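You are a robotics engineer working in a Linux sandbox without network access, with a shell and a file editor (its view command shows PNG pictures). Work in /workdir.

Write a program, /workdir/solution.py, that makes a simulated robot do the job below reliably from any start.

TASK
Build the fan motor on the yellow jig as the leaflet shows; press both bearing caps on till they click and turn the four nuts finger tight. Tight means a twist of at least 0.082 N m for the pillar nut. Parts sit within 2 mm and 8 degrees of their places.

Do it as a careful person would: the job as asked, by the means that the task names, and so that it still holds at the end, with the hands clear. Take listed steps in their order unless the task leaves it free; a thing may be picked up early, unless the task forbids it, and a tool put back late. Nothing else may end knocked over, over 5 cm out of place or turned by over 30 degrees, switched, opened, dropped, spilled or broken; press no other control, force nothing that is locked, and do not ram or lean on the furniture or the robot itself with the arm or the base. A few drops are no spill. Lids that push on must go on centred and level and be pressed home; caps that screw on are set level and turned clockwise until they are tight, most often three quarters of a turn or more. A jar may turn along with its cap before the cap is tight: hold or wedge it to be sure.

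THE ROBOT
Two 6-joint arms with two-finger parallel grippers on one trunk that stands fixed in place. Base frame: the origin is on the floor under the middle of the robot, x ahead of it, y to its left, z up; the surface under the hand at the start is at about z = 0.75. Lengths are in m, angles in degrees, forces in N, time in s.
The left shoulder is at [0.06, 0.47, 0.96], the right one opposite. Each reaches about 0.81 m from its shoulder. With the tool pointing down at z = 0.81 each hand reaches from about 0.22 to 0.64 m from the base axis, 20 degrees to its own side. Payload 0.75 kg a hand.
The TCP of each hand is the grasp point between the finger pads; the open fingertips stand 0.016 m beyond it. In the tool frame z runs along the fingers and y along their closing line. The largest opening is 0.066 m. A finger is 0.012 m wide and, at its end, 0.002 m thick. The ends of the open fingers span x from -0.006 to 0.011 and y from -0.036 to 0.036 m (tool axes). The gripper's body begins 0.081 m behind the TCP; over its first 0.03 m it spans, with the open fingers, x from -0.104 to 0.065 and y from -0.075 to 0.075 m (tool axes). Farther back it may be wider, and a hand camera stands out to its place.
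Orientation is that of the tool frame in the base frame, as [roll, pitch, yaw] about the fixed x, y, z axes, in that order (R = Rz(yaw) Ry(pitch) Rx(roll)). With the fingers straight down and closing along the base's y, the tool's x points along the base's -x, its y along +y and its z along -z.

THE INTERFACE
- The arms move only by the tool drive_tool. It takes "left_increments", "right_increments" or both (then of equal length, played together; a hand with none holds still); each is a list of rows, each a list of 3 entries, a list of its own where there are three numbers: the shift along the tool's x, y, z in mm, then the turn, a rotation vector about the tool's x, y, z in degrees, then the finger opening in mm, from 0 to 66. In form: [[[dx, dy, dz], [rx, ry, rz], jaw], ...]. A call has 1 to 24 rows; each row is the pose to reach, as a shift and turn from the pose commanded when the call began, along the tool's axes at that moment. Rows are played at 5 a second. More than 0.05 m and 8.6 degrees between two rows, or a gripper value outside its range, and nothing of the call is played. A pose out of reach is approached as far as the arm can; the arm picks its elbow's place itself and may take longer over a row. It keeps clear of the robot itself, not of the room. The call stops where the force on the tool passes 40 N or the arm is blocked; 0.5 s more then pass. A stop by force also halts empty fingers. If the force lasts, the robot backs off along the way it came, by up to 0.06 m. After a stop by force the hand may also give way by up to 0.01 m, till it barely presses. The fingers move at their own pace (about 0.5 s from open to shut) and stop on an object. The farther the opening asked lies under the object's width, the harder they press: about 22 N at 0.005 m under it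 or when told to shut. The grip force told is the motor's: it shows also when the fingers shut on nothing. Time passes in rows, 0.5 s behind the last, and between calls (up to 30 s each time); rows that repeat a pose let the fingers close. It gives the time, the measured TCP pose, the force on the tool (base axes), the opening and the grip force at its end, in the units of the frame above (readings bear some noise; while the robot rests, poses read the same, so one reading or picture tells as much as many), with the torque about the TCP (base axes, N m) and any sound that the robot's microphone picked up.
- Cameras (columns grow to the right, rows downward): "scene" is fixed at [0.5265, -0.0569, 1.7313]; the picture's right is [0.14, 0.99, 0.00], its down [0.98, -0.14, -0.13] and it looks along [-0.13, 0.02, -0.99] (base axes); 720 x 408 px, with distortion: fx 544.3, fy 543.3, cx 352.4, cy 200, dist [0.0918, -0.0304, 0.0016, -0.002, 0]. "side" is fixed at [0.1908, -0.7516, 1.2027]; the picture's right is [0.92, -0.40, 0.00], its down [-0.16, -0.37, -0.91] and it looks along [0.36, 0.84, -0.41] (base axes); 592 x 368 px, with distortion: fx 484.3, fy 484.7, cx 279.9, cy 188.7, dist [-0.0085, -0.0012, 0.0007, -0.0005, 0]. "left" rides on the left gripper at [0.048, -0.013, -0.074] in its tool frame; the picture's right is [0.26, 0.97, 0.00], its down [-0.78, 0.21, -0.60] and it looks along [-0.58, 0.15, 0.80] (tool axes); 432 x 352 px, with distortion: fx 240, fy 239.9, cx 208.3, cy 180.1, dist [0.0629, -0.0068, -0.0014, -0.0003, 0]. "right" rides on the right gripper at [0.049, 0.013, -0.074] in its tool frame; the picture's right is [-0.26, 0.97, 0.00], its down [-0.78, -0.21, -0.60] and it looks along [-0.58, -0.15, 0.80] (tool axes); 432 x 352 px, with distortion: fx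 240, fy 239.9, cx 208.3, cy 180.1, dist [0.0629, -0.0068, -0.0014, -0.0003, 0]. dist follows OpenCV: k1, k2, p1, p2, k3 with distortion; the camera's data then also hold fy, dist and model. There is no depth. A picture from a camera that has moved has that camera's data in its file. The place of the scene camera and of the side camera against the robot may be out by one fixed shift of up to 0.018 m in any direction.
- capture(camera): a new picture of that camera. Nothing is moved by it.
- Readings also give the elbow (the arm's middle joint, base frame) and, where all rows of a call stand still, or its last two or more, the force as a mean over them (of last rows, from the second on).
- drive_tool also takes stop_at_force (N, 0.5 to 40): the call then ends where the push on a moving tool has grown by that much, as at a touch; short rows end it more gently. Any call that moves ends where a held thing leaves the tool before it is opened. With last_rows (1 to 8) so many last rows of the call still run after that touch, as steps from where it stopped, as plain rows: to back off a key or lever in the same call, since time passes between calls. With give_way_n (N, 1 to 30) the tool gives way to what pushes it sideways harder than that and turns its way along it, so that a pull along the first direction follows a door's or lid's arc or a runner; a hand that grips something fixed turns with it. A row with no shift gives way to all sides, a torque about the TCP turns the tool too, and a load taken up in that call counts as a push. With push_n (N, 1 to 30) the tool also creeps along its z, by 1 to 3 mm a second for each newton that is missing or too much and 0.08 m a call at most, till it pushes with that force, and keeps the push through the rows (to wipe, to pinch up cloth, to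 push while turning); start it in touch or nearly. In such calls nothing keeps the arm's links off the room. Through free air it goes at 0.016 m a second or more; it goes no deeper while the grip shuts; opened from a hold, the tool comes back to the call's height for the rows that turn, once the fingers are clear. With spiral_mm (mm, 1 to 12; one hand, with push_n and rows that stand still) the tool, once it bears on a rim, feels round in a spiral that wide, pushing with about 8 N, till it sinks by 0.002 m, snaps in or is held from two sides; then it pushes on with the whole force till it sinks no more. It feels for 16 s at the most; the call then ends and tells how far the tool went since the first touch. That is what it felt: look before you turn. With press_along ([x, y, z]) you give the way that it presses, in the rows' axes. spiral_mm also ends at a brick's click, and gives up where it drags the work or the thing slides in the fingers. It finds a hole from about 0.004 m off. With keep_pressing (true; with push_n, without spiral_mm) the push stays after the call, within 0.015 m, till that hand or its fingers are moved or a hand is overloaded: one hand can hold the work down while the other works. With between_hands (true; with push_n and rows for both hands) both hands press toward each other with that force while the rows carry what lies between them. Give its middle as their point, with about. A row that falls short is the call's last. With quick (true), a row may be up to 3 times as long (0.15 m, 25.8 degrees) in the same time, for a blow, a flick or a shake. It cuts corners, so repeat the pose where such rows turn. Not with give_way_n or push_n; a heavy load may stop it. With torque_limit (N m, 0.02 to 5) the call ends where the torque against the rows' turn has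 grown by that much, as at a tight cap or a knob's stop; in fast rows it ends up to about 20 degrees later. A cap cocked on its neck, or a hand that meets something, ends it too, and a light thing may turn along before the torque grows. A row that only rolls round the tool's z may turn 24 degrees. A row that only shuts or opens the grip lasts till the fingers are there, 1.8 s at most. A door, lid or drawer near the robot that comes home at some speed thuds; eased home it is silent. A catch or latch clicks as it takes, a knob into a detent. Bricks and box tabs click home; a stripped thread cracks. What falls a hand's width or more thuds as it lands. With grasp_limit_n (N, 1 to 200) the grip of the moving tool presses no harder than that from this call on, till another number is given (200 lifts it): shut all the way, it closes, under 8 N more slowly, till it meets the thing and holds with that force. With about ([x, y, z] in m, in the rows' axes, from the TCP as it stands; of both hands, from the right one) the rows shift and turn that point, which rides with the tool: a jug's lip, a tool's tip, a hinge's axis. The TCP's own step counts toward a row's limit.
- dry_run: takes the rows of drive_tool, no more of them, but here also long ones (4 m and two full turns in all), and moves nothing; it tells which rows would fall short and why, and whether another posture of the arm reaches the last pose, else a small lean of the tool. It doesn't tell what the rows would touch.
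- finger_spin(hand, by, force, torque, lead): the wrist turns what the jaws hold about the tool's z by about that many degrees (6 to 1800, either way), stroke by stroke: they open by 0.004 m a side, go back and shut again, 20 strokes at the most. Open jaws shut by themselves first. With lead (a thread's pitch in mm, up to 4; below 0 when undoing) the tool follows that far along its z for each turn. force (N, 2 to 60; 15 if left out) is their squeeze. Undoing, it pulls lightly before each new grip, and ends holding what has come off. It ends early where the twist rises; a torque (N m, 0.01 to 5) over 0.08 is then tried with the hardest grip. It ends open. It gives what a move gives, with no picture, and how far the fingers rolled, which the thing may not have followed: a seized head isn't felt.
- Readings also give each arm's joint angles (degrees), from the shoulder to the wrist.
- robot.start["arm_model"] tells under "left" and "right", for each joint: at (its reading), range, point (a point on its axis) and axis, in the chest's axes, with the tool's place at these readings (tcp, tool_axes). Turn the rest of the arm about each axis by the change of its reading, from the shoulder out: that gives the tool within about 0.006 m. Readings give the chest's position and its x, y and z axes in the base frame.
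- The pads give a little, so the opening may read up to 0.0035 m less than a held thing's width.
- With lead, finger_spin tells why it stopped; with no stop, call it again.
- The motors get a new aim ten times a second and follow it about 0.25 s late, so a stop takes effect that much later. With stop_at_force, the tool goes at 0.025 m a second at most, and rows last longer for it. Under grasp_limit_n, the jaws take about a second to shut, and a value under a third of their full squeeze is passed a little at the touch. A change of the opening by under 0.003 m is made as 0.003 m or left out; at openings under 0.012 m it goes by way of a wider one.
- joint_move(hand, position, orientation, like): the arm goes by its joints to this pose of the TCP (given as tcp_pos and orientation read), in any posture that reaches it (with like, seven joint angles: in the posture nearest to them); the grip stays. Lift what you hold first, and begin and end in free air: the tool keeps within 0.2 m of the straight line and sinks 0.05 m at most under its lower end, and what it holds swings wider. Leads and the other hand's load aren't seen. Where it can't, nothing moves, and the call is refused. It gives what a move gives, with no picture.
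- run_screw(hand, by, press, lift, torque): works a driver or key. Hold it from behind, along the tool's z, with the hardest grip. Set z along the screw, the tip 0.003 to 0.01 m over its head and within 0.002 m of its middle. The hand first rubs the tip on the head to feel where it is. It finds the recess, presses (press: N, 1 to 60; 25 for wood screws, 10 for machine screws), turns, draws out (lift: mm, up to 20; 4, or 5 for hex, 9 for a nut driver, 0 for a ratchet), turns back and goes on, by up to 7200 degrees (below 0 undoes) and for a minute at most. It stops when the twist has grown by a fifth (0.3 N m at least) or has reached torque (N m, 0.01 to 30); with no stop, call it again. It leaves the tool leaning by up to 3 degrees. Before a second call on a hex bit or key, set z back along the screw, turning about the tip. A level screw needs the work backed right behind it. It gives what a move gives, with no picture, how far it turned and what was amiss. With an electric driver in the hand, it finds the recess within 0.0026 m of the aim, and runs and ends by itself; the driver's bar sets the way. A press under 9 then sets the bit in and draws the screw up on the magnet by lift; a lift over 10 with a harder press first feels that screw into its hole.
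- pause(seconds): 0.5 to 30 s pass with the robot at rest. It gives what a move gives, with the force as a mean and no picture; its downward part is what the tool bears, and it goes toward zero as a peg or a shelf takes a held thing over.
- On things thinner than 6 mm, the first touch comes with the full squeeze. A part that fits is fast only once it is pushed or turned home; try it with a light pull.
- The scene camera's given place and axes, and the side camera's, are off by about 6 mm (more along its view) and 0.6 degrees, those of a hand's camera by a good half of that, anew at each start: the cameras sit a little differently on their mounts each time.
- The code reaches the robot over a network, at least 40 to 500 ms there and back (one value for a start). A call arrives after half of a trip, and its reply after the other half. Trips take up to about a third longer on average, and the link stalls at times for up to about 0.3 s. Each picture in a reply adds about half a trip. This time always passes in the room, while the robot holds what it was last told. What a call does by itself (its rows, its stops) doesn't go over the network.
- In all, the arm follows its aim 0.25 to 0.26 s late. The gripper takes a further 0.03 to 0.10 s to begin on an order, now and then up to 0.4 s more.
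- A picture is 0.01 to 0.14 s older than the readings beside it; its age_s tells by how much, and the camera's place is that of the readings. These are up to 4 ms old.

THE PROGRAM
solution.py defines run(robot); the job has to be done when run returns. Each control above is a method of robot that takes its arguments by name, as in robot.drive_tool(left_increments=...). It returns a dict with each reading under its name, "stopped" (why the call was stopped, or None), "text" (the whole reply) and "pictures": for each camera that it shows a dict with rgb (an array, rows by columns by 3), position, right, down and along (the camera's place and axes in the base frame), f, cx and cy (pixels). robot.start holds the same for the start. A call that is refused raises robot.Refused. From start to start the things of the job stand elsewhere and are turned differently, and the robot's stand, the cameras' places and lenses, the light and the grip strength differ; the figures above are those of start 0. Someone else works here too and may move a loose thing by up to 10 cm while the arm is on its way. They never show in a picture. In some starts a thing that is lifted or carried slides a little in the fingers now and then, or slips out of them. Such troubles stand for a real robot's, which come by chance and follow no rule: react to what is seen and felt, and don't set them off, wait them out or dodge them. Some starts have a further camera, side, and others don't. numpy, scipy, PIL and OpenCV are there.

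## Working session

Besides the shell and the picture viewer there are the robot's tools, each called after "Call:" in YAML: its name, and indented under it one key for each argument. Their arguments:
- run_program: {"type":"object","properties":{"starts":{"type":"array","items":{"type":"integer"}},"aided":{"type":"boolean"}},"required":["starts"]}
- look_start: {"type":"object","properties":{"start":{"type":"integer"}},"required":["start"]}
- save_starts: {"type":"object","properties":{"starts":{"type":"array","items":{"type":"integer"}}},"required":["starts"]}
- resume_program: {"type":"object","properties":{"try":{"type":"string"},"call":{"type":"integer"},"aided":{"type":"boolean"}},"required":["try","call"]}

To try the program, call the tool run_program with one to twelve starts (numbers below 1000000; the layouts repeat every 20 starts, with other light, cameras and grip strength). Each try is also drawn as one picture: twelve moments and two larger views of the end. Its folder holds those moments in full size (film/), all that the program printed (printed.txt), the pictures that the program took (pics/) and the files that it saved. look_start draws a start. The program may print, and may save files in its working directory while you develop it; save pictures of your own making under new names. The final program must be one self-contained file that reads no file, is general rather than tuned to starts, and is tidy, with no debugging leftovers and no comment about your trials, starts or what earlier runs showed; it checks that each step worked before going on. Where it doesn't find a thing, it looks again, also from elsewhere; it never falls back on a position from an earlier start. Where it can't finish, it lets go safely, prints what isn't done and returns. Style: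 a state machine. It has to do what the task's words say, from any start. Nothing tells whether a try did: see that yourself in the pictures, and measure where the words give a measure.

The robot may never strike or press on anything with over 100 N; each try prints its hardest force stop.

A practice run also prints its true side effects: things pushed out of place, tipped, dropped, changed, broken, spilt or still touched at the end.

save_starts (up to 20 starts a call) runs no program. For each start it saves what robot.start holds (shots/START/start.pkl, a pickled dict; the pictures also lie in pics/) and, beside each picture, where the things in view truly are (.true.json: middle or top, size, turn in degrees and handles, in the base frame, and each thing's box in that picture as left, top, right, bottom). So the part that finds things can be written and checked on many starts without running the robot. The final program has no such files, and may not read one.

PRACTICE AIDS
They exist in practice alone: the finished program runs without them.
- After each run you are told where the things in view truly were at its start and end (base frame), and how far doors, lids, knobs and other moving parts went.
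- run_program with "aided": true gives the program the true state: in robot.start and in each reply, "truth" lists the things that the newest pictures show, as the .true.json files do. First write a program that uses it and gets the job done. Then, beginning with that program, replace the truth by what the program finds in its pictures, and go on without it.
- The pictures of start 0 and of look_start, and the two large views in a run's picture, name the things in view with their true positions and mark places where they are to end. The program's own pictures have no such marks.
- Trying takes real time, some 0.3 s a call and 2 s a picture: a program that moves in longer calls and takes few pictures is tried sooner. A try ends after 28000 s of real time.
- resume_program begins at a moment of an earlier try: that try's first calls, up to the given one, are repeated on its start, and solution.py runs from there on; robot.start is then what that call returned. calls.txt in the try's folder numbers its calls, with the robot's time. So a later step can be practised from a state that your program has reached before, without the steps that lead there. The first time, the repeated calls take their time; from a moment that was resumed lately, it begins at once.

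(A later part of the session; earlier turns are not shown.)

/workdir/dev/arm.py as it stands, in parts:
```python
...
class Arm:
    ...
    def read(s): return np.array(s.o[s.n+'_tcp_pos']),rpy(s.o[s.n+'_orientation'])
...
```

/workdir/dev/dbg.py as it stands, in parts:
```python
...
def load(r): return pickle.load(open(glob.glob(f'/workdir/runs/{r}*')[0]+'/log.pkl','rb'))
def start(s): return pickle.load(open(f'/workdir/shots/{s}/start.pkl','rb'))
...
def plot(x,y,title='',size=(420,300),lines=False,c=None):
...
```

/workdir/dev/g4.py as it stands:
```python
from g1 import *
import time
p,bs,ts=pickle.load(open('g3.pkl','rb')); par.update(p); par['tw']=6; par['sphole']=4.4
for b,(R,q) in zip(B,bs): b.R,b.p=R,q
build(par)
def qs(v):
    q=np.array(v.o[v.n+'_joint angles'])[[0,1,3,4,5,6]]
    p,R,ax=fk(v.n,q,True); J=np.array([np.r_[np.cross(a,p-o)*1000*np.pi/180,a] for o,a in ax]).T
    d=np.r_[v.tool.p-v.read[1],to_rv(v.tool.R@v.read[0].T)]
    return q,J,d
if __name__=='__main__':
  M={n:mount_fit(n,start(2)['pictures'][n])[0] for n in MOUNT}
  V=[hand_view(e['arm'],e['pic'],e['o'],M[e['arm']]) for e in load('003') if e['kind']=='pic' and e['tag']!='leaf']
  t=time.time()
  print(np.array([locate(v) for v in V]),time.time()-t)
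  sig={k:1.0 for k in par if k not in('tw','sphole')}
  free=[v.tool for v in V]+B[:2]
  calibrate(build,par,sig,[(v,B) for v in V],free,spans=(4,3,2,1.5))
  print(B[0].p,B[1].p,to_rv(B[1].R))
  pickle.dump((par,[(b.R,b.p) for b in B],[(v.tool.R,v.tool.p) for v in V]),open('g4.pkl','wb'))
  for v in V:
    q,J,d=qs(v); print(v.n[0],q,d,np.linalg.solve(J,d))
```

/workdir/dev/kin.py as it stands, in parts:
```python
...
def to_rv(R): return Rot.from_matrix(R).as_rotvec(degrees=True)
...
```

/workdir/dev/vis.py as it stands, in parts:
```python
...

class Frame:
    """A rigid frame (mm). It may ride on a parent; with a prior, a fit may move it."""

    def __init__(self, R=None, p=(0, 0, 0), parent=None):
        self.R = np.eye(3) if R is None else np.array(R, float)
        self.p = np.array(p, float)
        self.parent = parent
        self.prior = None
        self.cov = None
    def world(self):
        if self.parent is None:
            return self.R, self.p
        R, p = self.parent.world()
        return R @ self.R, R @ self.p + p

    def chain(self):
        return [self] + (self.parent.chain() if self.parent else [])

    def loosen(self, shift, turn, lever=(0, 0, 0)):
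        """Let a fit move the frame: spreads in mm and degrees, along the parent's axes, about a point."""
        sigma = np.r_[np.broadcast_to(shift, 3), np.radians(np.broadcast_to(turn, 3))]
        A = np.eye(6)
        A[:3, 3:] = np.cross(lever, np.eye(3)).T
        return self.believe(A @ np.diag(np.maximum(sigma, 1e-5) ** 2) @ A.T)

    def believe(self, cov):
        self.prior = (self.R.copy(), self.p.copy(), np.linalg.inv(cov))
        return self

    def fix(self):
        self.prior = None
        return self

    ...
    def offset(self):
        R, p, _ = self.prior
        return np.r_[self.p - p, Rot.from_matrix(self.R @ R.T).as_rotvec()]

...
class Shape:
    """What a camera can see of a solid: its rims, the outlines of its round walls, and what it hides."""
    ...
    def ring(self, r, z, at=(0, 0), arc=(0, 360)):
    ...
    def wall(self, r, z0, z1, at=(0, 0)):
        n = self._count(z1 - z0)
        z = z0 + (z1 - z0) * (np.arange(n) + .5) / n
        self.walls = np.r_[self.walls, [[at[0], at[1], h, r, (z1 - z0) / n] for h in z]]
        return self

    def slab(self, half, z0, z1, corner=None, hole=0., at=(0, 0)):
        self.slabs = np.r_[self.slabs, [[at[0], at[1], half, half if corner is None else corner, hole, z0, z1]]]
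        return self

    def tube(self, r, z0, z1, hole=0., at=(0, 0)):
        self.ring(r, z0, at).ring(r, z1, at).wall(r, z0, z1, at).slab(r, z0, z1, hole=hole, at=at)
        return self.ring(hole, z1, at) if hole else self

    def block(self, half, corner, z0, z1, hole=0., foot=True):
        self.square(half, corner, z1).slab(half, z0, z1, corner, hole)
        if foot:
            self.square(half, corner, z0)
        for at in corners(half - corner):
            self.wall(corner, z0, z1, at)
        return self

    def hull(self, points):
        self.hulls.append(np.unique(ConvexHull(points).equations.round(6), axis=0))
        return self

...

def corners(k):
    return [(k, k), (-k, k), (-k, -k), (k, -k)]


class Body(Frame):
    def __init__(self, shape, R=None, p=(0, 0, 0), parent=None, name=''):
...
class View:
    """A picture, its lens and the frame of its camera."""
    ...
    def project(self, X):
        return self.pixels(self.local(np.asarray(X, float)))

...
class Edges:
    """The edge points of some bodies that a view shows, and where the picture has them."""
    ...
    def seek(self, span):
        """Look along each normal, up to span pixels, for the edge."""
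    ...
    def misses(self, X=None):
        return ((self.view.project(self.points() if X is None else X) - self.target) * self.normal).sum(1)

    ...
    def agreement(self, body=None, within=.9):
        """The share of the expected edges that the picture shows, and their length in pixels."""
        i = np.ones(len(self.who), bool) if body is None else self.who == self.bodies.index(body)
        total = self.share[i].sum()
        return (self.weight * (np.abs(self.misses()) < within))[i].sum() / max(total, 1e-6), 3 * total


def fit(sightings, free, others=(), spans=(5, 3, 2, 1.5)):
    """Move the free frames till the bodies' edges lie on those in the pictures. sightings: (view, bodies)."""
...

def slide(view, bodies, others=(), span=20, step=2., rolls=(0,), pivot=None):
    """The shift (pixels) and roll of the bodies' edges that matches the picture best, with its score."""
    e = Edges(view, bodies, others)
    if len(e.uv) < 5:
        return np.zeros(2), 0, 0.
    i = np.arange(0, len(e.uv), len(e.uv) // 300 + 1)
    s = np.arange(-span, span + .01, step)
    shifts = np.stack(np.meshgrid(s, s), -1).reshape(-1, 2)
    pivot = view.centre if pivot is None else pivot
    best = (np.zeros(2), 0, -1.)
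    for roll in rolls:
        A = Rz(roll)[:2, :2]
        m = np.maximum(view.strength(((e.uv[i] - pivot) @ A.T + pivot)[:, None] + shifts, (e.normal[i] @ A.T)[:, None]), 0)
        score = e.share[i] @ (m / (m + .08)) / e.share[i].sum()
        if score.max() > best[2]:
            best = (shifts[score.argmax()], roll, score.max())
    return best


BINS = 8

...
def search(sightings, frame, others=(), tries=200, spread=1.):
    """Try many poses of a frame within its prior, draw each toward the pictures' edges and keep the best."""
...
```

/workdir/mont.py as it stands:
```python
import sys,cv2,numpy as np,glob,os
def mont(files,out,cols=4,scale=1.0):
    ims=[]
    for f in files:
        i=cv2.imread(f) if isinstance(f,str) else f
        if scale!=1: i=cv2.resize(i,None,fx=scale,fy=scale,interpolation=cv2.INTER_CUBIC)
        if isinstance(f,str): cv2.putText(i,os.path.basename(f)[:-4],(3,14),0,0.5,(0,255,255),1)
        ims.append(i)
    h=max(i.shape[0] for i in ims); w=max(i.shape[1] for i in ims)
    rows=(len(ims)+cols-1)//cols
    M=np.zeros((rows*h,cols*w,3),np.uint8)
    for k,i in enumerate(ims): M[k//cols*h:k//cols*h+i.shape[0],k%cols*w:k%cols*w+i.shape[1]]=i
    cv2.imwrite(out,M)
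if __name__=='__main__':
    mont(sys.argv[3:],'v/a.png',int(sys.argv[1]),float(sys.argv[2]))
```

View /workdir/v/a.png

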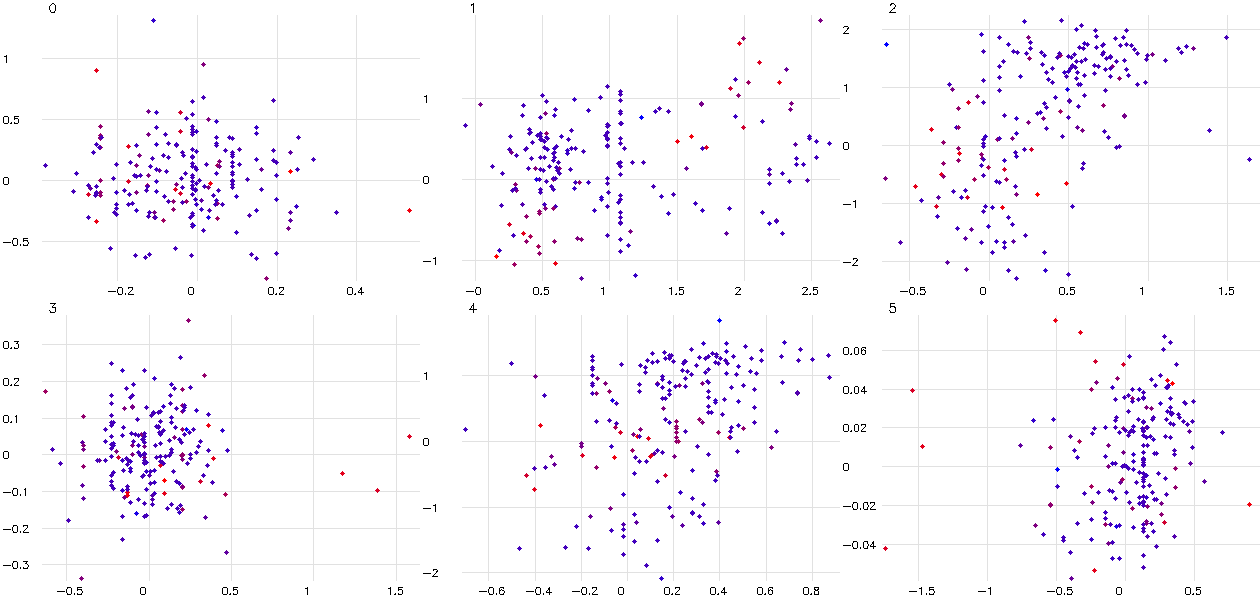

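```bash
cd /workdir/dev && cat > k2.py <<'EOF'
from dbg import *
def qfit(n,o):
    q=np.array(o[n+'_joint angles'])[[0,1,3,4,5,6]]; p,R,ax=fk(n,q,True)
    J=np.array([np.r_[np.cross(a,p-c)*1000*np.pi/180,a] for c,a in ax]).T
    d=np.r_[(np.array(o[n+'_tcp_pos'])-p)*1000,to_rv(rpy(o[n+'_orientation'])@R.T)]
    dq=np.linalg.solve(J.T@J+np.eye(6),J.T@d)
    return q+dq,np.r_[d-J@dq,dq]
if __name__=='__main__':
  ims=[]
  L=[e for e in load('004_start2') if e['kind']=='move' and e['arm']=='right']
  print([e['tag'] for e in L][:80:4]); print(open(glob.glob('/workdir/runs/004_start2')[0]+'/solution.py').read()[:1500])
  L=[e for e in L if e['tag'].startswith('h')]
  Q=np.array([qfit('right',e['o'])[0] for e in L]); C=np.array([ik('right',e['cp'],e['cR']) for e in L])
  print(np.array([qfit('right',e['o'])[1] for e in L]).std(0),np.array([qfit('right',e['o'])[1] for e in L]).mean(0))
  mont([plot(range(len(L)),[C[:,j],Q[:,j]],str(j),lines=True,size=(600,330)) for j in range(6)],'/workdir/v/a.png',3)
EOF
python k2.py
```

```text
['', 'hyst', 'hyst', 'hyst', 'hyst', 'hyst', 'hyst', 'hyst', 'hyst', 'hyst', 'hyst', '', '', '']
import sys,time; sys.path.insert(0,'/workdir/dev')
from arm import *
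def run(robot):
    t0=time.time()
    L=Arm(robot,'left'); R=Arm(robot,'right')
    L.home(); R.home()
    L.go([0.33,0.25,1.0],tool(0))
    R.go([0.47,-0.11,0.93],tool(40,20))
    T=tool(40,15)
    R.go([0.50,-0.08,0.905],T)
    q0=ik('right',R.p,R.R); print(q0)
    seq=list(np.arange(0,2.01,0.25))+list(np.arange(1.75,-2.01,-0.25))+list(np.arange(-1.75,2.01,0.25))
    for k,s in enumerate(seq):
        q=q0+s*np.array([0.6,-1,1.5,1,1,1])
        R.play([fk('right',q)],hold=1,tag='hyst')
        if k%2==0: R.cap('hyst')
    o=robot.pause(seconds=5); print(o['right_tcp_pos'],R.o['right_tcp_pos'])
    R.go([0.40,-0.15,0.95],tool(0,20))
    R.go([0.33,-0.15,0.85],tool(0,0))
    for j in (66,50,35,20,10,0):
        R.go(R.p,R.R,jaw=j,hold=5); R.cap('finger'); print(R.o['right_finger_gap'])
    R.go([0.33,-0.15,0.87],tool(0,0),jaw=30)
    L.go([0.33,0.12,0.92],tool(-90,40))
    L.go([0.33,0.03,0.85],tool(-90,45))
    for yaw in (0,45,90):
        R.go([0.33,-0.12,0.87],tool(yaw,0)); L.cap('other')
    print(robot.dry_run(right_increments=[[[0,0,-10],[0,0,0],30],[[-400,0,-10],[0,0,0],30]])['text'])
    save()
    print('real',time.time()-t0, t0)

[0.01 0.01 0.   0.03 0.03 0.02 0.03 0.03 0.03 0.02 0.02 0.02] [-0.02 -0.02  0.    0.04 -0.04 -0.03 -0.   -0.05  0.04  0.01  0.03  0.02]
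```

View /workdir/v/a.png

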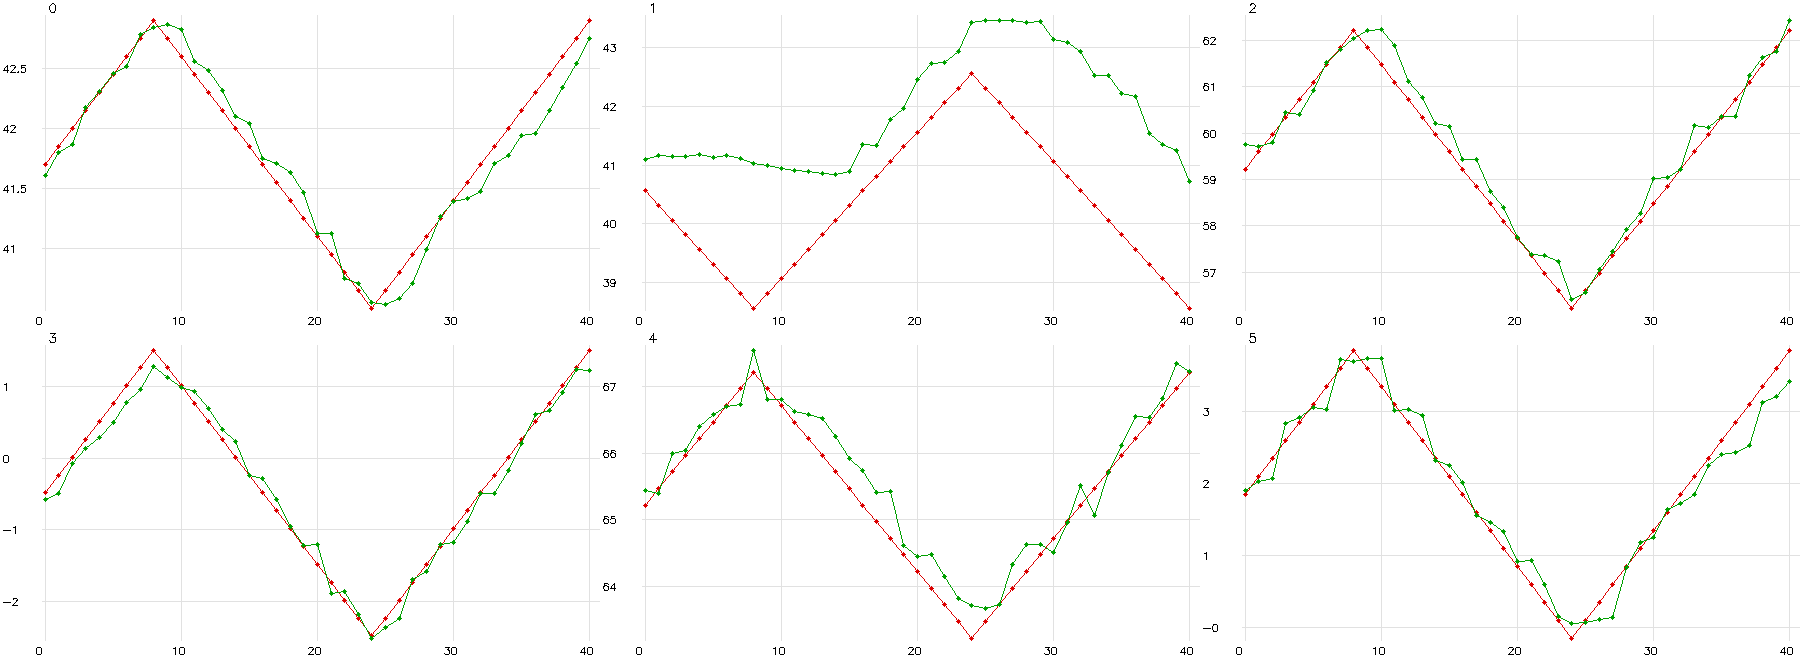

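```bash
cd /workdir/dev && cat > k3.py <<'EOF'
from k2 import *
rows=[]
for r in ('003','004_start2','004_start3','004_start8','005_start2','005_start8'):
  for n in ('left','right'):
    last=None
    for e in load(r):
        if e['kind']!='move' or e['arm']!=n: continue
        qc=ik(n,e['cp'],e['cR']); q=qfit(n,e['o'])[0]
        if qc is None: last=None; continue
        if last is not None and e['tag']=='' and abs(q[4])>12 and abs(q-qc).max()<5 and (not r.startswith('005') or len(rows)%1==0):
            p,R,ax=fk(n,q,True); pts=[ax[2][0],ax[3][0],p]
            G=np.array([[np.cross(a,c-o)@[0,0,-1] if k+1>=(0,0,1,1,1,1)[j]+0 and not(j>=2 and k==0) else 0 for k,c in enumerate(pts)] for j,(o,a) in enumerate(ax)])
            rows.append((r,n,q-qc,qc-last,G))
        last=qc
print(len(rows))
for j in range(6):
    U=[x for x in rows if abs(x[3][j])>3]
    A=np.array([np.r_[x[4][j],np.sign(x[3][j])] for x in U]); y=np.array([x[2][j] for x in U])
    c=np.linalg.solve(A.T@A+1e-4*np.eye(4),A.T@y); print(j,len(U),c,np.std(y-A@c).round(3))
    if j in(1,2):
      for s in (1,-1):
        m=A[:,3]==s; c=np.linalg.lstsq(np.c_[A[m,:3],np.ones(m.sum())],y[m],rcond=None)[0]; print('   ',s,m.sum(),c,np.std(y[m]-np.c_[A[m,:3],np.ones(m.sum())]@c).round(3))
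EOF
python k3.py
```

```text
120
0 32 [ 0.    0.    0.   -0.07] 0.108
1 66 [-0.07  0.55  1.76 -0.81] 0.273
    1 41 [-1.45  0.47  2.   -0.61] 0.259
    -1 25 [ 0.34  1.8   2.33 -0.08] 0.26
2 53 [ 0.    3.28 -1.56 -0.36] 0.494
    1 25 [ 0.    0.82 -3.95  1.03] 0.422
    -1 28 [ 0.    1.17 -3.48  1.56] 0.515
3 60 [ 0.   0.   4.  -0.1] 0.398
4 57 [ 0.    0.    1.39 -0.08] 0.27
5 64 [ 0.    0.    0.   -0.17] 0.481
```

```bash
cd /workdir/dev && cat > f3.py <<'EOF'
from g5 import *
ims=[]
for s in (8,):
  for e in load('004_start%d'%s):
    if e['kind']=='pic' and e['tag']=='other':
        im=e['pic']['rgb'][::-1,::-1,::-1]; ims.append(cv2.resize(np.clip((im/255.)**.55*255,0,255).astype(np.uint8),None,fx=1.5,fy=1.5,interpolation=cv2.INTER_CUBIC))
mont(ims,'/workdir/v/a.png',3)
EOF
python f3.py
```

```text
(no output)
```

View /workdir/v/a.png

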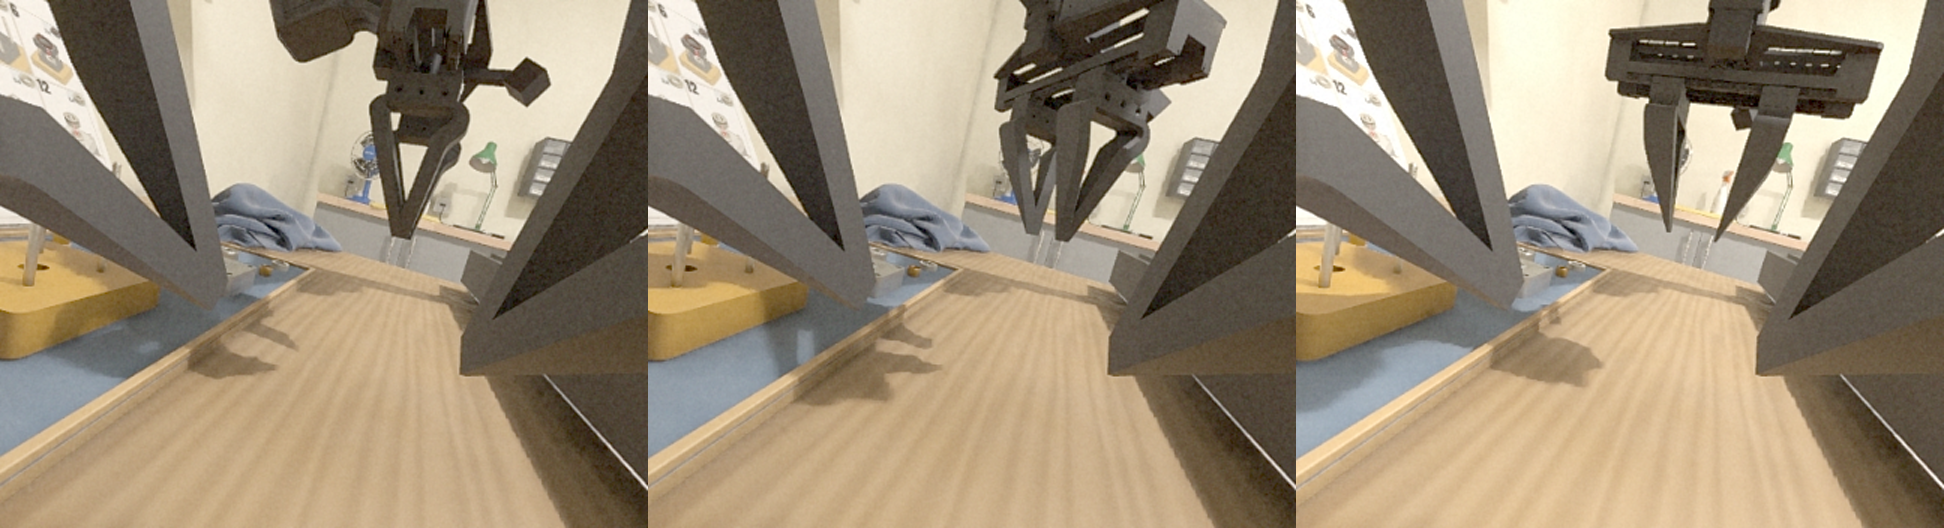

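```bash
mkdir -p /workdir/src && cd /workdir/src && cat > a_geo.py <<'EOF'
import cv2
import numpy as np
from scipy.spatial import ConvexHull
from scipy.spatial.transform import Rotation as Rot

UP = np.array([0., 0., 1.])


def unit(v):
    return v / np.maximum(np.linalg.norm(v, axis=-1, keepdims=True), 1e-12)


def rv(v):
    """The rotation matrix of a rotation vector in degrees."""
    return cv2.Rodrigues(np.radians(np.asarray(v, float)))[0]


def to_rv(R):
    return Rot.from_matrix(R).as_rotvec(degrees=True)


def Ry(a):
    c, s = np.cos(np.radians(a)), np.sin(np.radians(a))
    return np.array([[c, 0, s], [0, 1, 0], [-s, 0, c]])


def Rz(a):
    c, s = np.cos(np.radians(a)), np.sin(np.radians(a))
    return np.array([[c, -s, 0], [s, c, 0], [0, 0, 1]])


def wrap(a, period=360):
    return (a + period / 2) % period - period / 2


def bearing(v):
    return np.degrees(np.arctan2(v[1], v[0]))


def slant(R):
    """How many degrees a frame's z leans from the vertical."""
    return np.degrees(np.arccos(np.clip(R[2, 2], -1, 1)))


def attitude(heading, tilt):
    """The tool's axes with its closing line level and its fingers pointing down and, by tilt, along heading."""
    return Rz(heading) @ Ry(180 - tilt)


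def corners(k):
    return [(k, k), (-k, k), (-k, -k), (k, -k)]
EOF
python - <<'EOF'
s=open('/workdir/dev/vis.py').read()
a=s.index('class Frame:')
s=s[a:]
s=s.replace('''def corners(k):
    return [(k, k), (-k, k), (-k, -k), (k, -k)]


''','')
a=s.index('def slide('); b=s.index('BINS = 8')
s=s[:a]+s[b:]
open('/workdir/src/b_vis.py','w').write(s)
EOF
cat > c_arm.py <<'EOF'
UPPER_ARM, FOREARM, HAND = np.array([60., 0., 300.]), 300., 199.7
CAMERA_MOUNT = {'left': ([-31.15, -24.0, 72.46], [48.5, -12.9, -72.9]),
                'right': ([-25.68, -33.4, 100.8], [48.5, 12.9, -73.6])}
OPEN = 66.
FRICTION = np.array([.1, .8, .35, .12, .15, .2])
ERRORS = np.r_[.8, 1, 1, 2.5, 2.5, 2.5, 3, 3, 3, .7, .7, .7, 6, 6, 3, .3, .3, .4, .4, .4, .4, .15, .15, .15]
LOCAL = slice(18, 24)


def finger_edges(side):
    m = np.array([1, side, 1])
    return (Shape().line([10.9, 0, 16.1] * m, [1, 0, 16.1] * m, 14)
            .line([10.9, 1.63, 16.1] * m, [19.5, 23.74, -30] * m, 40)
            .line([1, 0, 16.1] * m, [-19.05, 5.47, -40] * m, 40))


def finger_solid(side):
    m = np.array([1, side, 1])
    blade = [[11.5, -.6, 16.7], [.4, -.6, 16.7], [11.5, 2.2, 16.7], [.4, 2.2, 16.7], [22.1, 5.7, -40], [22.1, 29.1, -40],
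             [-19.6, 4.9, -40], [-19.6, 26, -40], [-27, 7.5, -66], [-27, 28, -66], [21, 8.5, -66], [21, 30, -66]]
    knee = [[x, y, z] for x, z in ((21, -38), (31, -50), (33, -58), (29, -68), (15, -68), (15, -40)) for y in (7, 31)]
    return Shape().hull(blade * m).hull(knee * m)


FINGERS = {side: finger_solid(side) for side in (1, -1)}


class Arm:
    """One arm: its kinematics, what the camera has shown of their errors, and moves that allow for its friction."""

    def __init__(self, robot, name):
        self.robot, self.name = robot, name
        self.side = 1 if name == 'right' else -1
        self.shoulder = np.array([60., -470. * self.side, 960.])
        self.errors, self.doubt = np.zeros(len(ERRORS)), np.diag(ERRORS ** 2)
        self.take(robot.start)
        self.seen_at, self.goal, self.aim = self.q, self.q, None
        self.sense, self.trim = np.zeros(6), np.zeros(6)
        self.jaw = self.gap
        self.mount = self.find_mount(robot.start['pictures'][name])

    def forward(self, q):
        """The tool's axes and place at these joint angles, and their slopes (mm and degrees per degree)."""
        s = self.side
        R1 = Rz(s * q[0])
        R3 = R1 @ Ry(q[1] + q[2])
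        elbow = self.shoulder + R1 @ Ry(q[1]) @ UPPER_ARM
        wrist = elbow + R3[:, 2] * FOREARM
        R5 = R3 @ Rz(s * q[3]) @ Ry(q[4])
        p = wrist + R5[:, 2] * HAND
        axes = np.array([s * UP, R1[:, 1], R1[:, 1], s * R3[:, 2], R5[:, 1], s * R5[:, 2]])
        levers = p - np.array([self.shoulder, self.shoulder, elbow, wrist, wrist, wrist])
        return R5 @ Rz(s * q[5]), p, np.c_[np.radians(np.cross(axes, levers)), axes].T

    def inverse(self, R, p):
        """The joint angles for a pose; beyond the reach, those of the stretched arm."""
        w = p - R[:, 2] * HAND - self.shoulder
        a, b = np.linalg.norm(UPPER_ARM), FOREARM
        bend = np.arccos(np.clip((w @ w - a * a - b * b) / (2 * a * b), -1, 1))
        crook = np.arctan2(UPPER_ARM[0], UPPER_ARM[2])
        q1 = np.degrees(np.arctan2(np.hypot(*w[:2]), w[2]) - np.arctan2(b * np.sin(bend), a + b * np.cos(bend)) - crook)
        q2 = np.degrees(bend + crook)
        M = (Rz(bearing(w)) @ Ry(q1 + q2)).T @ R
        return np.array([self.side * bearing(w), q1, q2, self.side * bearing(M[:, 2]), slant(M),
                         self.side * bearing([-M[2, 0], M[2, 1]])])

    def take(self, reply):
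        """Note the readings of a reply."""
        n = self.name
        self.read(np.delete(reply[n + '_joint angles'], 2),
                  Rot.from_euler('xyz', reply[n + '_orientation'], degrees=True).as_matrix(),
                  np.array(reply[n + '_tcp_pos']) * 1000)
        self.gap = reply[n + '_finger_gap'] * 1000
        self.force = np.array(reply.get(n + '_mean force', reply[n + '_wrist_force']))
        self.torque = np.array(reply[n + '_wrist_torque'])

    def read(self, q, R, p):
        A, b, J = self.forward(q)
        self.q = q + np.linalg.solve(J.T @ J + np.eye(6), J.T @ np.r_[p - b, to_rv(R @ A.T)])

    def pose(self, q=None, errors=None):
        """Where the tool truly is at these joint readings."""
        e = self.errors if errors is None else errors
        R, p, _ = self.forward((self.q if q is None else q) + e[:6])
        base = rv(e[15:18])
        return (rv(e[21:24]) @ base @ R @ rv(e[9:12]),
                base @ (p + R @ e[6:9] - self.shoulder) + self.shoulder + e[12:15] + e[18:21])

    def joints(self, R, p):
        """The joint readings at which the tool truly has this pose."""
        e = self.errors
        base = rv(e[15:18])
        A = base.T @ rv(e[21:24]).T @ R @ rv(e[9:12]).T
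        return self.inverse(A, base.T @ (p - self.shoulder - e[12:15] - e[18:21]) + self.shoulder - A @ e[6:9]) - e[:6]

    def sag(self, q):
        """How far gravity draws each joint beyond its command."""
        load = -self.forward(q)[2][2]
        return load * [0, .13, .075, .08, .1, 0] + self.trim

    def command(self, q, sense):
        return q - self.sag(q) + FRICTION * sense

    def wake(self):
        """Give the arm a known command, a little above where it is."""
        R, p, _ = self.forward(self.q)
        p = p + 12 * UP
        self.aim = self.inverse(R, p)
        self.take(self.robot.joint_move(hand=self.name, position=list(p / 1000), like=list(np.insert(self.q, 2, 0)),
                                        orientation=list(Rot.from_matrix(R).as_euler('xyz', degrees=True))))
        self.goal = self.q

    def drive(self, aims, jaws=None, **options):
        """Play joint commands, one a row. Returns why the arm stopped early, if it did."""
        jaws = np.broadcast_to(self.jaw if jaws is None else jaws, len(aims))
        for k in range(0, len(aims), 24):
            A, b, _ = self.forward(self.aim)
            poses = [self.forward(q)[:2] for q in aims[k:k + 24]]
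            rows = [[list(A.T @ (p - b)), list(to_rv(A.T @ R)), float(jaw)] for (R, p), jaw in zip(poses, jaws[k:])]
            self.reply = self.robot.drive_tool(**{self.name + '_increments': rows}, **options)
            self.take(self.reply)
            self.aim, self.jaw = aims[k + len(rows) - 1], rows[-1][2]
            if self.reply['stopped']:
                return self.reply['stopped']

    def follow(self, path, jaws=None, push=None, **options):
        """Go through these joint readings, one a row, with each joint's friction taken up ahead of it."""
        aims = []
        for q in path:
            self.sense = np.clip(self.sense + (q - self.goal) / .08, -1, 1)
            self.goal = q
            aims.append(self.command(q, self.sense))
        rows, openings, last = [], [], self.aim
        for q, jaw in zip(aims, np.broadcast_to(self.jaw if jaws is None else jaws, len(aims))):
            n = self.rows_between(last, q, 44, 7.5)
            rows += [last + (q - last) * (k + 1) / n for k in range(n)]
            openings += [jaw] * n
            last = q
        return self.drive(rows, openings, **options)

    def rows_between(self, q0, q1, mm, degrees):
        rates = [self.forward(q)[2] @ (q1 - q0) for q in np.linspace(q0, q1, 1 if np.abs(q1 - q0).max() < 5 else 5)]
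        return int(max(max(np.linalg.norm(r[:3]) / mm, np.linalg.norm(r[3:]) / degrees) for r in rates)) + 1

    def line(self, R, p, pace, start=None):
        """Joint readings along a straight way to a pose, at pace mm a row, slowing toward the end."""
        A, b = start or self.pose(self.goal)
        turn = to_rv(R @ A.T)
        n = int(max(np.linalg.norm(p - b) / pace, np.linalg.norm(turn) / min(pace, 6))) + 1
        steps = np.r_[np.ones(n - 1), .6, .3, .1]
        return [self.joints(rv(turn * t) @ A, b + (p - b) * t) for t in np.cumsum(steps) / steps.sum()]

    def go(self, R, p, pace=12, jaw=None):
        return self.follow(self.line(R, p, pace), jaw)

    def swing(self, R, p, jaw=None):
        """Go by the joints to a pose in free air."""
        q = self.joints(R, p)
        n = self.rows_between(self.goal, q, 32, 7)
        steps = np.r_[.5, np.ones(max(n - 1, 0)), .6, .3, .1]
        return self.follow([self.goal + (q - self.goal) * t for t in np.cumsum(steps) / steps.sum()], jaw)

    def grip(self, jaw, **options):
        return self.drive([self.aim] * 2, jaw, **options)

    def find_mount(self, pic):
        """Where the camera truly sits on the gripper, from the open fingers in its picture."""
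        camera = Frame(rv(CAMERA_MOUNT[self.name][0]), CAMERA_MOUNT[self.name][1]).loosen(4, .35)
        sightings = [(View(pic, camera), [Body(finger_edges(s), p=(0, s * self.gap / 2, 0)) for s in (1, -1)])]
        search(sightings, camera)
        self.mount_match = fit(sightings, [camera], spans=(4, 3, 2, 1.5))[0].agreement()[0]
        return camera.fix()

    def look(self, pic=None):
        """A view from the hand's camera; its tool frame is as loose as the arm's errors are unknown."""
        pic = pic or self.robot.capture(camera=self.name)['pictures'][self.name]
        u, _, v = np.linalg.svd(np.c_[pic['right'], pic['down'], pic['along']])
        R = u @ v @ rv(CAMERA_MOUNT[self.name][0]).T
        self.read(self.q, R, np.array(pic['position']) * 1000 - R @ CAMERA_MOUNT[self.name][1])
        tool = Frame()
        view = View(pic, Frame(self.mount.R, self.mount.p, tool),
                    [Body(FINGERS[s], p=(0, s * self.gap / 2, 0), parent=tool) for s in (1, -1)])
        view.tool, view.arm, view.q = tool, self, self.q
        return self.expect(view)

    def expect(self, view):
        """Set a view's tool frame to what the readings and the known errors make of it."""
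        keep = np.ones(len(ERRORS))
        keep[LOCAL] = np.exp(-np.linalg.norm(view.q - self.seen_at) / 60)
        self.errors, self.seen_at = self.errors * keep, view.q
        self.doubt = self.doubt * np.outer(keep, keep) + np.diag((1 - keep ** 2) * ERRORS ** 2)
        R, p = view.tool.R, view.tool.p = self.pose(view.q)
        nudged = [self.pose(view.q, self.errors + d) for d in np.eye(len(ERRORS)) * .01]
        view.slopes = np.array([np.r_[b - p, np.radians(to_rv(A @ R.T))] for A, b in nudged]).T / .01
        noise = np.diag(np.r_[[.2] * 3, np.radians([.08] * 3)] ** 2)
        view.tool.believe(view.slopes @ self.doubt @ view.slopes.T + noise)
        return view

    def learn(self, view):
        """Take over what a fit has made of a view's tool frame."""
        info = view.tool.prior[2]
        gain = self.doubt @ view.slopes.T @ info
        self.errors = self.errors + gain @ view.tool.offset()
        self.doubt = self.doubt - gain @ (np.linalg.inv(info) - view.tool.cov) @ gain.T
EOF
cat > d_parts.py <<'EOF'
ROD_PITCH, ROD_RADIUS, ROD_TOP, JIG_TOP = 22.5, 2.25, 94., 23.5


def jig_shape():
    s = Shape(3).block(50.3, 6.8, 0, JIG_TOP).ring(6.3, JIG_TOP)
    for at in corners(ROD_PITCH):
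        s.wall(ROD_RADIUS, JIG_TOP, ROD_TOP, at).slab(ROD_RADIUS, JIG_TOP, ROD_TOP, at=at)
    return s


def plate(z0, z1, hole=0., corner=5.4, bore=2.9):
    s = Shape(2).block(29.05, corner, z0, z1, hole)
    for at in corners(ROD_PITCH):
        s.ring(bore, z1, at)
    return s


def nut_shape():
    s = Shape().ring(2.35, 17.8)
    tips = [Rz(60 * k) @ [6.83, 0, 0] for k in range(6)]
    for a, b in zip(tips, np.roll(tips, 1, 0)):
        s.line(a, b).line(a + 17.8 * UP, b + 17.8 * UP).line(a, a + 17.8 * UP)
    return s.hull([a * .98 + z * UP for a in tips for z in (.1, 17.7)])


SHAPES = {
    'jig': jig_shape(),
    'rear bell': plate(0, 19.5, 25.2).ring(25.2, 19.5).ring(25.2, 3.9).ring(8.45, 4.6),
    'front bell': plate(0, 19.8).ring(8.55, 21.5).ring(4.85, 19.8),
    'stator': plate(0, 19.7, corner=5, bore=2.8).slab(23, 19.7, 27, hole=18),
    'armature': Shape(2).tube(17.5, 0, 21.7).wall(3.7, 21.7, 96.9).ring(3.7, 96.9).slab(3.7, 21.7, 96.9),
    'bush': Shape().ring(6.6, 10.4).ring(4, 10.4).wall(7.25, 3, 8).ring(6.6, 0).slab(6.6, 0, 10.4).slab(7.25, 2.5, 8.5),
    'felt': Shape().tube(11.4, 0, 7.1, 7.8).ring(7.8, 0),
    'cap': Shape().tube(14.7, 0, 12.6, 5.75),
    'spacer': Shape().tube(7.5, 0, 13, 4.4),
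    'washer': Shape().tube(6.45, 0, 1.9),
    'nut': nut_shape(),
}
EOF
cat > /workdir/build.py <<'EOF'
import glob,sys
src='\n\n'.join(open(f).read().strip('\n')+'\n' for f in sorted(glob.glob('/workdir/src/*.py')))
open('/workdir/dev/core.py','w').write(src)
if len(sys.argv)>1: open('/workdir/solution.py','w').write(src)
EOF
cd /workdir && python build.py && cat > dev/lab.py <<'EOF'
"""experiment helpers on top of core (true map)"""
import pickle,sys,os,time,glob
from core import *
import core
np.set_printoptions(precision=2,suppress=True,linewidth=200)
MAT=758.
class Tap:
    """counts and logs calls"""
    def __init__(s,robot,n=0): s.r=robot; s.n=n; s.log=[]; s.start=robot.start; s.Refused=robot.Refused
    def __getattr__(s,k):
        if k.startswith('__') or k in('r','n','log'): raise AttributeError(k)
        f=getattr(s.r,k)
        def g(**kw):
            o=f(**kw); s.n+=1
            extra=[l for l in o['text'].split('\n') if not l.startswith(('clock','left_','right_','chest','left joints','right joints'))]
            if k!='capture' and (extra or o['stopped']): print('   !!',s.n,k,o['stopped'],extra)
            s.log.append((s.n,k,kw,{a:b for a,b in o.items() if a not in('text','arm_model')})); return o
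        return g
def true_map():
    W={}
    def add(name,kind,x,y,z=0): W[name]=Body(SHAPES[kind],p=(x,y,MAT+z),name=name)
    add('jig','jig',520.2,-60)
    for n,x,y,z in [('front bell',475,-195,0),('rear bell',475,75,0),('stator',585,75,10.1),('armature',595,165,34.3),('spacer',595,215,0)]: add(n,n,x,y,z)
    for k,x,y,y2 in (('bush',455,155,-275),('felt',455,208,-328),('cap',515,175,-295)): add(k+'L',k,x,y); add(k+'R',k,x,y2)
    for k in range(4): add('washer%d'%k,'washer',570,-175-48*k,10.4); add('nut%d'%k,'nut',620,-175-48*k,1.8)
    s=Shape(8); c=[(114.1,307.5),(-114.1,307.5),(-114.1,-307.5),(114.1,-307.5)]
    for k in range(4): s.line((*c[k],3.7),(*c[k-1],3.7))
    W['tray']=Body(s,p=(535.2,-57,MAT),name='tray')
    W['block']=Body(Shape(2).block(17.66,1.01,0,30.9),p=(595,165,MAT),name='block')
    return W
def draw(view,bodies,others=(),s=2,crop=None,gamma=.7,span=2,flip=True):
    im=cv2.resize((255*(view.rgb[...,::-1]/255.)**gamma).astype(np.uint8),None,fx=s,fy=s,interpolation=cv2.INTER_CUBIC)
    if bodies:
      e=Edges(view,bodies,others).seek(span); r=e.misses()
      for uv,w,m in zip(e.uv,e.weight/np.maximum(e.share,1e-6),r):
        c=(0,255,0) if w>.3 and abs(m)<.7 else ((0,255,255) if w>.3 else (255,0,255))
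        cv2.circle(im,tuple(np.round((uv+.5)*s-.5).astype(int)),0 if s<3 else 1,c,-1)
    if crop is not None:
        x,y,w,h=[int(v*s) for v in crop]; x=max(0,min(x,im.shape[1]-w)); y=max(0,min(y,im.shape[0]-h)); im=im[y:y+h,x:x+w]
    return np.ascontiguousarray(im[::-1,::-1]) if flip else im
class Lab:
    def __init__(s,robot):
        s.t=Tap(robot); s.W=true_map(); s.L=Arm(s.t,'left'); s.R=Arm(s.t,'right'); s.held={}
        for a in (s.L,s.R):
            v=a.look(robot.start['pictures'][a.name]); B=list(s.W.values())
            search([(v,B)],v.tool,tries=800); e=fit([(v,B)],[v.tool],spans=(4,3,2,1.5)); a.learn(v)
            print(a.name,'mount',a.mount.p,round(a.mount_match,2),'match',round(e[0].agreement()[0],2))
        s.L.wake(); s.R.wake()
    def see(s,a,loose=(),tag='',quiet=False):
        v=a.look(); B=[b for b in s.W.values()]; free=[v.tool]
        for h in s.held.values(): 
            if h[0] is not a: h[1].parent=Frame(*h[0].pose())
        if a.name in s.held:
            h=s.held[a.name][1]; h.parent=v.tool
        fixed=[b for b in B if v.tool not in b.chain() and b not in loose]
        search([(v,fixed)],v.tool,others=B,tries=60)
        for b in loose: search([(v,[b])],b,others=B,tries=100)
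        e=fit([(v,B)],free+list(loose),spans=(3,2,1.5))[0]
        d=v.tool.offset(); a.learn(v)
        if not quiet: print(s.t.n,'see',tag,round(e.agreement()[0],2),'surprise',d[:3],np.degrees(d[3:]),*[(b.name,round(e.agreement(b)[0],2)) for b in loose])
        cv2.imwrite('o%03d_%s.png'%(s.t.n,tag),draw(v,B)); return v
    def err(s,a,tag=''):
        R,p=a.pose(); A,b=a.pose(a.goal)
        print(s.t.n,tag,'err',p-b,to_rv(R@A.T),'dq',a.q-a.goal,'F',a.force,'gap',round(a.gap,1))
    def save(s,tag='end'):
        r,log=s.t.r,s.t.log; pickle.dump(log,open('log.pkl','wb'))
        st,rf=s.t.start,s.t.Refused; s.t.r=s.t.start=s.t.Refused=None; s.t.log=[]
        pickle.dump(s,open('state_%s.pkl'%tag,'wb')); s.t.r,s.t.log,s.t.start,s.t.Refused=r,log,st,rf; print('SAVED',tag,s.t.n)
def resume(robot,run,tag='end'):
    s=pickle.load(open(glob.glob('/workdir/runs/%s*'%run)[0]+'/state_%s.pkl'%tag,'rb')); s.t.r=robot; s.t.start=robot.start; s.t.Refused=robot.Refused; return s
def grasp_pose(b,heading,tilt,height,depth=3):
    """pad point (depth mm behind the tips) on the part's axis at this height"""
    R=attitude(heading,tilt); return R,b.world()[1]+height*UP-R@[5.5,0,16.1-depth]
EOF
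cat > solution.py <<'EOF'
import sys; sys.path.insert(0,'/workdir/dev')
from lab import *
def run(robot):
    s=Lab(robot); L,R,W=s.L,s.R,s.W
    L.swing(attitude(-20,20),np.array([420,120,930.])); s.err(L); s.see(L,tag='L')
    R.swing(attitude(20,20),np.array([450,-150,920.])); s.err(R); s.see(R,tag='R')
    # finger pictures
    R.swing(attitude(0,0),np.array([330,-90,900.]),jaw=30); s.err(R)
    L.swing(attitude(-90,45),np.array([330,40,900.])); s.err(L)
    for yaw in (0,45,90,135,-45,-90):
        R.swing(attitude(yaw,0),np.array([330,-50,860.])); s.err(R); L.look()
    L.swing(attitude(-60,35),np.array([400,90,900.])); s.err(L); s.see(L,tag='L2')
    b=W['front bell']
    A,p=grasp_pose(b,0,22,9)
    R.swing(A,p+70*UP,jaw=66); s.err(R); s.see(R,tag='pre')
    R.go(A,p+30*UP,pace=8); s.err(R); s.see(R,tag='pre2')
    s.save()
EOF
cd dev && python -c "
from lab import *
class Rb: pass
for st in range(6):
  r=Rb(); r.start=pickle.load(open(f'/workdir/shots/{st}/start.pkl','rb'))
  for n in ('left','right'):
    a=Arm(r,n); v=a.look(r.start['pictures'][n]); B=list(true_map().values()); t=time.time()
    search([(v,B)],v.tool,tries=800); e=fit([(v,B)],[v.tool],spans=(4,3,2,1.5)); a.learn(v)
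    print(n,a.mount.p,round(a.mount_match,2),round(e[0].agreement()[0],2),a.pose()[1]-v.tool.p,a.joints(*a.pose())-a.q,round(time.time()-t,2))
"
```

```text
left [ 52.61 -11.46 -77.37] 0.97 0.82 [-0.02  0.01  0.01] [ 0.  0. -0.  0.  0.  0.] 0.3
right [ 52.88  11.94 -75.49] 0.93 0.78 [0.02 0.03 0.04] [ 0.  0. -0. -0.  0.  0.] 0.28
left [ 55.1  -15.19 -78.01] 0.97 0.78 [-0.02 -0.03  0.04] [ 0.  0. -0. -0.  0.  0.] 0.28
right [ 55.8   15.85 -69.92] 0.97 0.85 [0.09 0.07 0.29] [ 0.  0. -0.  0.  0. -0.] 0.29
left [ 47.74 -15.77 -66.99] 0.98 0.75 [-0.01 -0.02  0.17] [ 0.  0. -0. -0.  0.  0.] 0.28
right [ 51.89  12.97 -72.61] 0.95 0.83 [0.07 0.01 0.16] [-0.  0. -0. -0.  0. -0.] 0.29
left [ 51.14 -11.37 -74.83] 0.94 0.72 [ 0.21 -0.29  0.9 ] [ 0. -0. -0.  0.  0. -0.] 0.28
right [ 48.38  10.96 -75.92] 0.94 0.79 [0.06 0.09 0.44] [ 0.  0.  0. -0. -0.  0.] 0.29
left [ 50.61  -9.29 -72.47] 0.97 0.81 [ 0.02 -0.03  0.07] [ 0. -0.  0.  0. -0.  0.] 0.3
right [ 48.71  10.7  -71.11] 0.95 0.84 [ 0.02 -0.01  0.06] [ 0.  0.  0.  0. -0.  0.] 0.28
left [ 47.45 -11.86 -75.17] 0.96 0.7 [-0.04 -0.03  0.2 ] [ 0.  0. -0. -0.  0.  0.] 0.29
right [ 45.95   8.68 -72.85] 0.93 0.83 [0.1  0.19 0.9 ] [-0.  0. -0.  0.  0. -0.] 0.3
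```

Call:
run_program:
  starts: [8]

```text
start 8: the program ran to its end; ended at 44 s after 27 calls; force stops 0; side effects: none; picture: runs/006_start8/film.png
truly, at the start (base frame, m): rear end bell middle [0.475, 0.075, 0.768], turned -90.0 degrees; front end bell middle [0.475, -0.195, 0.769], turned -90.0 degrees; stator middle [0.585, 0.075, 0.778], turned -90.0 degrees; armature middle [0.595, 0.165, 0.825], turned -90.0 degrees; nylon spacer middle [0.595, 0.215, 0.764], turned -90.0 degrees; shaft bush middle [0.455, 0.155, 0.763], turned -90.0 degrees; felt ring middle [0.455, 0.208, 0.762], turned -90.0 degrees; shaft bush middle [0.455, -0.275, 0.763], turned -90.0 degrees; felt ring middle [0.455, -0.328, 0.762], turned -90.0 degrees; fibre washer middle [0.57, -0.175, 0.769], turned -90.0 degrees; fibre washer middle [0.57, -0.223, 0.769], turned -90.0 degrees; fibre washer middle [0.57, -0.271, 0.769], turned -90.0 degrees; fibre washer middle [0.57, -0.319, 0.769], turned -90.0 degrees; bearing cap middle [0.515, 0.175, 0.764], turned -90.0 degrees; bearing cap middle [0.515, -0.295, 0.764], turned -90.0 degrees; pillar nut middle [0.62, -0.175, 0.769], turned -90.0 degrees
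truly, at the end (base frame, m): rear end bell middle [0.475, 0.075, 0.768], turned -90.0 degrees; front end bell middle [0.475, -0.195, 0.769], turned -90.0 degrees; stator middle [0.585, 0.075, 0.778], turned -90.0 degrees; armature middle [0.595, 0.165, 0.825], turned -90.0 degrees; nylon spacer middle [0.595, 0.215, 0.764], turned -90.0 degrees; shaft bush middle [0.455, 0.155, 0.763], turned -90.0 degrees; felt ring middle [0.455, 0.208, 0.762], turned -90.0 degrees; shaft bush middle [0.455, -0.275, 0.763], turned -90.0 degrees; felt ring middle [0.455, -0.328, 0.762], turned -90.0 degrees; fibre washer middle [0.57, -0.175, 0.769], turned -90.0 degrees; fibre washer middle [0.57, -0.223, 0.769], turned -90.0 degrees; fibre washer middle [0.57, -0.271, 0.769], turned -90.0 degrees; fibre washer middle [0.57, -0.319, 0.769], turned -90.0 degrees; bearing cap middle [0.515, 0.175, 0.764], turned -90.0 degrees; bearing cap middle [0.515, -0.295, 0.764], turned -90.0 degrees; pillar nut middle [0.62, -0.175, 0.769], turned -90.0 degrees
left mount [ 47.71 -11.86 -72.38] 0.97 match 0.81
right mount [ 44.73  11.49 -67.62] 0.96 match 0.88
3  err [-0.23 -0.03  2.29] [-0.08  0.07  0.01] dq [-0.02 -0.19 -0.18  0.19  0.34 -0.15] F [ 5.3 -4.8 -0.8] gap 66.0
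4 see L 0.79 surprise [ 1.48 -1.16 -0.48] [-0.27  0.05  0.33]
5  err [-0.27 -0.75 -0.12] [-0.05  0.29 -0.07] dq [-0.1   0.01 -0.06  0.25  0.27 -0.19] F [ 0.7 -0.8  2. ] gap 66.0
6 see R 0.83 surprise [ 1.28 -1.87 -0.94] [ 0.12 -0.2  -0.39]
7  err [ 0.63 -0.16 -1.  ] [ 0.01 -0.11  0.24] dq [-0.04  0.06  0.1  -0.09 -0.24 -0.24] F [-1.6 -4.3 -0.2] gap 30.0
8  err [ 0.81 -0.75  2.93] [0.16 0.   0.06] dq [ 0.04 -0.19 -0.49 -1.28  0.23  1.48] F [ 3.8 -4.5 -2. ] gap 66.0
9  err [-0.52  0.65 -1.14] [-0.34  0.21 -0.24] dq [ 0.09  0.41 -0.51 -0.01  0.49  0.34] F [-1.4 -4.5 -0.1] gap 30.0
11  err [-0.25 -1.17 -4.86] [-0.5   0.08 -0.17] dq [ 0.03  0.47  0.15 -0.21 -0.15  0.28] F [ 3.5  5.9 -0.5] gap 30.0
13  err [-0.12 -0.69 -0.27] [-0.18 -0.07  0.08] dq [ 0.03 -0.03  0.11 -0.16  0.04  0.01] F [ 1.9  5.  -0.8] gap 30.0
15  err [-0.34 -0.75 -0.21] [-0.23 -0.18  0.15] dq [ 0.1  -0.08  0.19 -0.3  -0.01  0.06] F [ 3.2  5.4 -1.5] gap 30.0
18  err [ 0.05 -0.06 -0.5 ] [-0.13  0.16 -0.02] dq [-0.04  0.16 -0.19  0.08  0.22 -0.05] F [-2.6 -4.1  0.4] gap 30.0
20  err [ 0.35 -0.19 -0.37] [-0.01  0.23  0.03] dq [-0.12  0.12 -0.14  0.2   0.15 -0.23] F [ 1.5  2.4 -1.9] gap 30.0
22  err [0.03 0.13 2.13] [-0.07 -0.08  0.03] dq [-0.   -0.26 -0.03 -0.19  0.16  0.22] F [ 0.5  0.  -3. ] gap 66.0
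23 see L2 0.75 surprise [-0.39  0.53  0.49] [-0.44  0.11  0.06]
24  err [-0.23  0.57  1.42] [ 0.28 -0.04 -0.15] dq [ 0.01 -0.2   0.03  0.2  -0.02  0.07] F [ 4.2  3.8 -2.1] gap 66.0
25 see pre 0.81 surprise [ 0.31 -0.55 -0.36] [-0.1   0.11  0.01]
26  err [ 1.05 -1.34  0.02] [-0.27  0.12 -0.44] dq [-0.11  0.16 -0.33 -0.08  0.54  0.23] F [ 0.6 -1.2  2.8] gap 66.0
27 see pre2 0.82 surprise [-0.21  0.1  -0.11] [-0.03  0.08  0.  ]
SAVED end 27
```

```bash
cd /workdir/dev && cat > f4.py <<'EOF'
from lab import *
sys.path.insert(0,'/workdir'); from mont import mont
s=pickle.load(open('/workdir/runs/006_start8/state_end.pkl','rb')); log=pickle.load(open('/workdir/runs/006_start8/log.pkl','rb'))
ims=[]; V=[]
for i,(n,k,kw,o) in enumerate(log):
    if k=='capture' and 9<n<22:
        s.L.take(log[i-1][3]); s.R.take(log[i-1][3]); v=s.L.look(o['pictures']['left'])
        T=Frame(*s.R.pose()); V.append((v,T))
        im=draw(v,[],s=3,gamma=.5,flip=False)
        for sd in (1,-1):
            for P in finger_edges(sd).points:
                u=v.project((P+[0,sd*s.R.gap/2,0])@T.R.T+T.p); cv2.circle(im,tuple(np.round((u+.5)*3-.5).astype(int)),1,(0,255,0),-1)
        ims.append(np.ascontiguousarray(im[::-1,::-1][:750,300:1000]))
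mont(ims,'/workdir/v/a.png',3)
EOF
python f4.py
```

```text
(no output)
```

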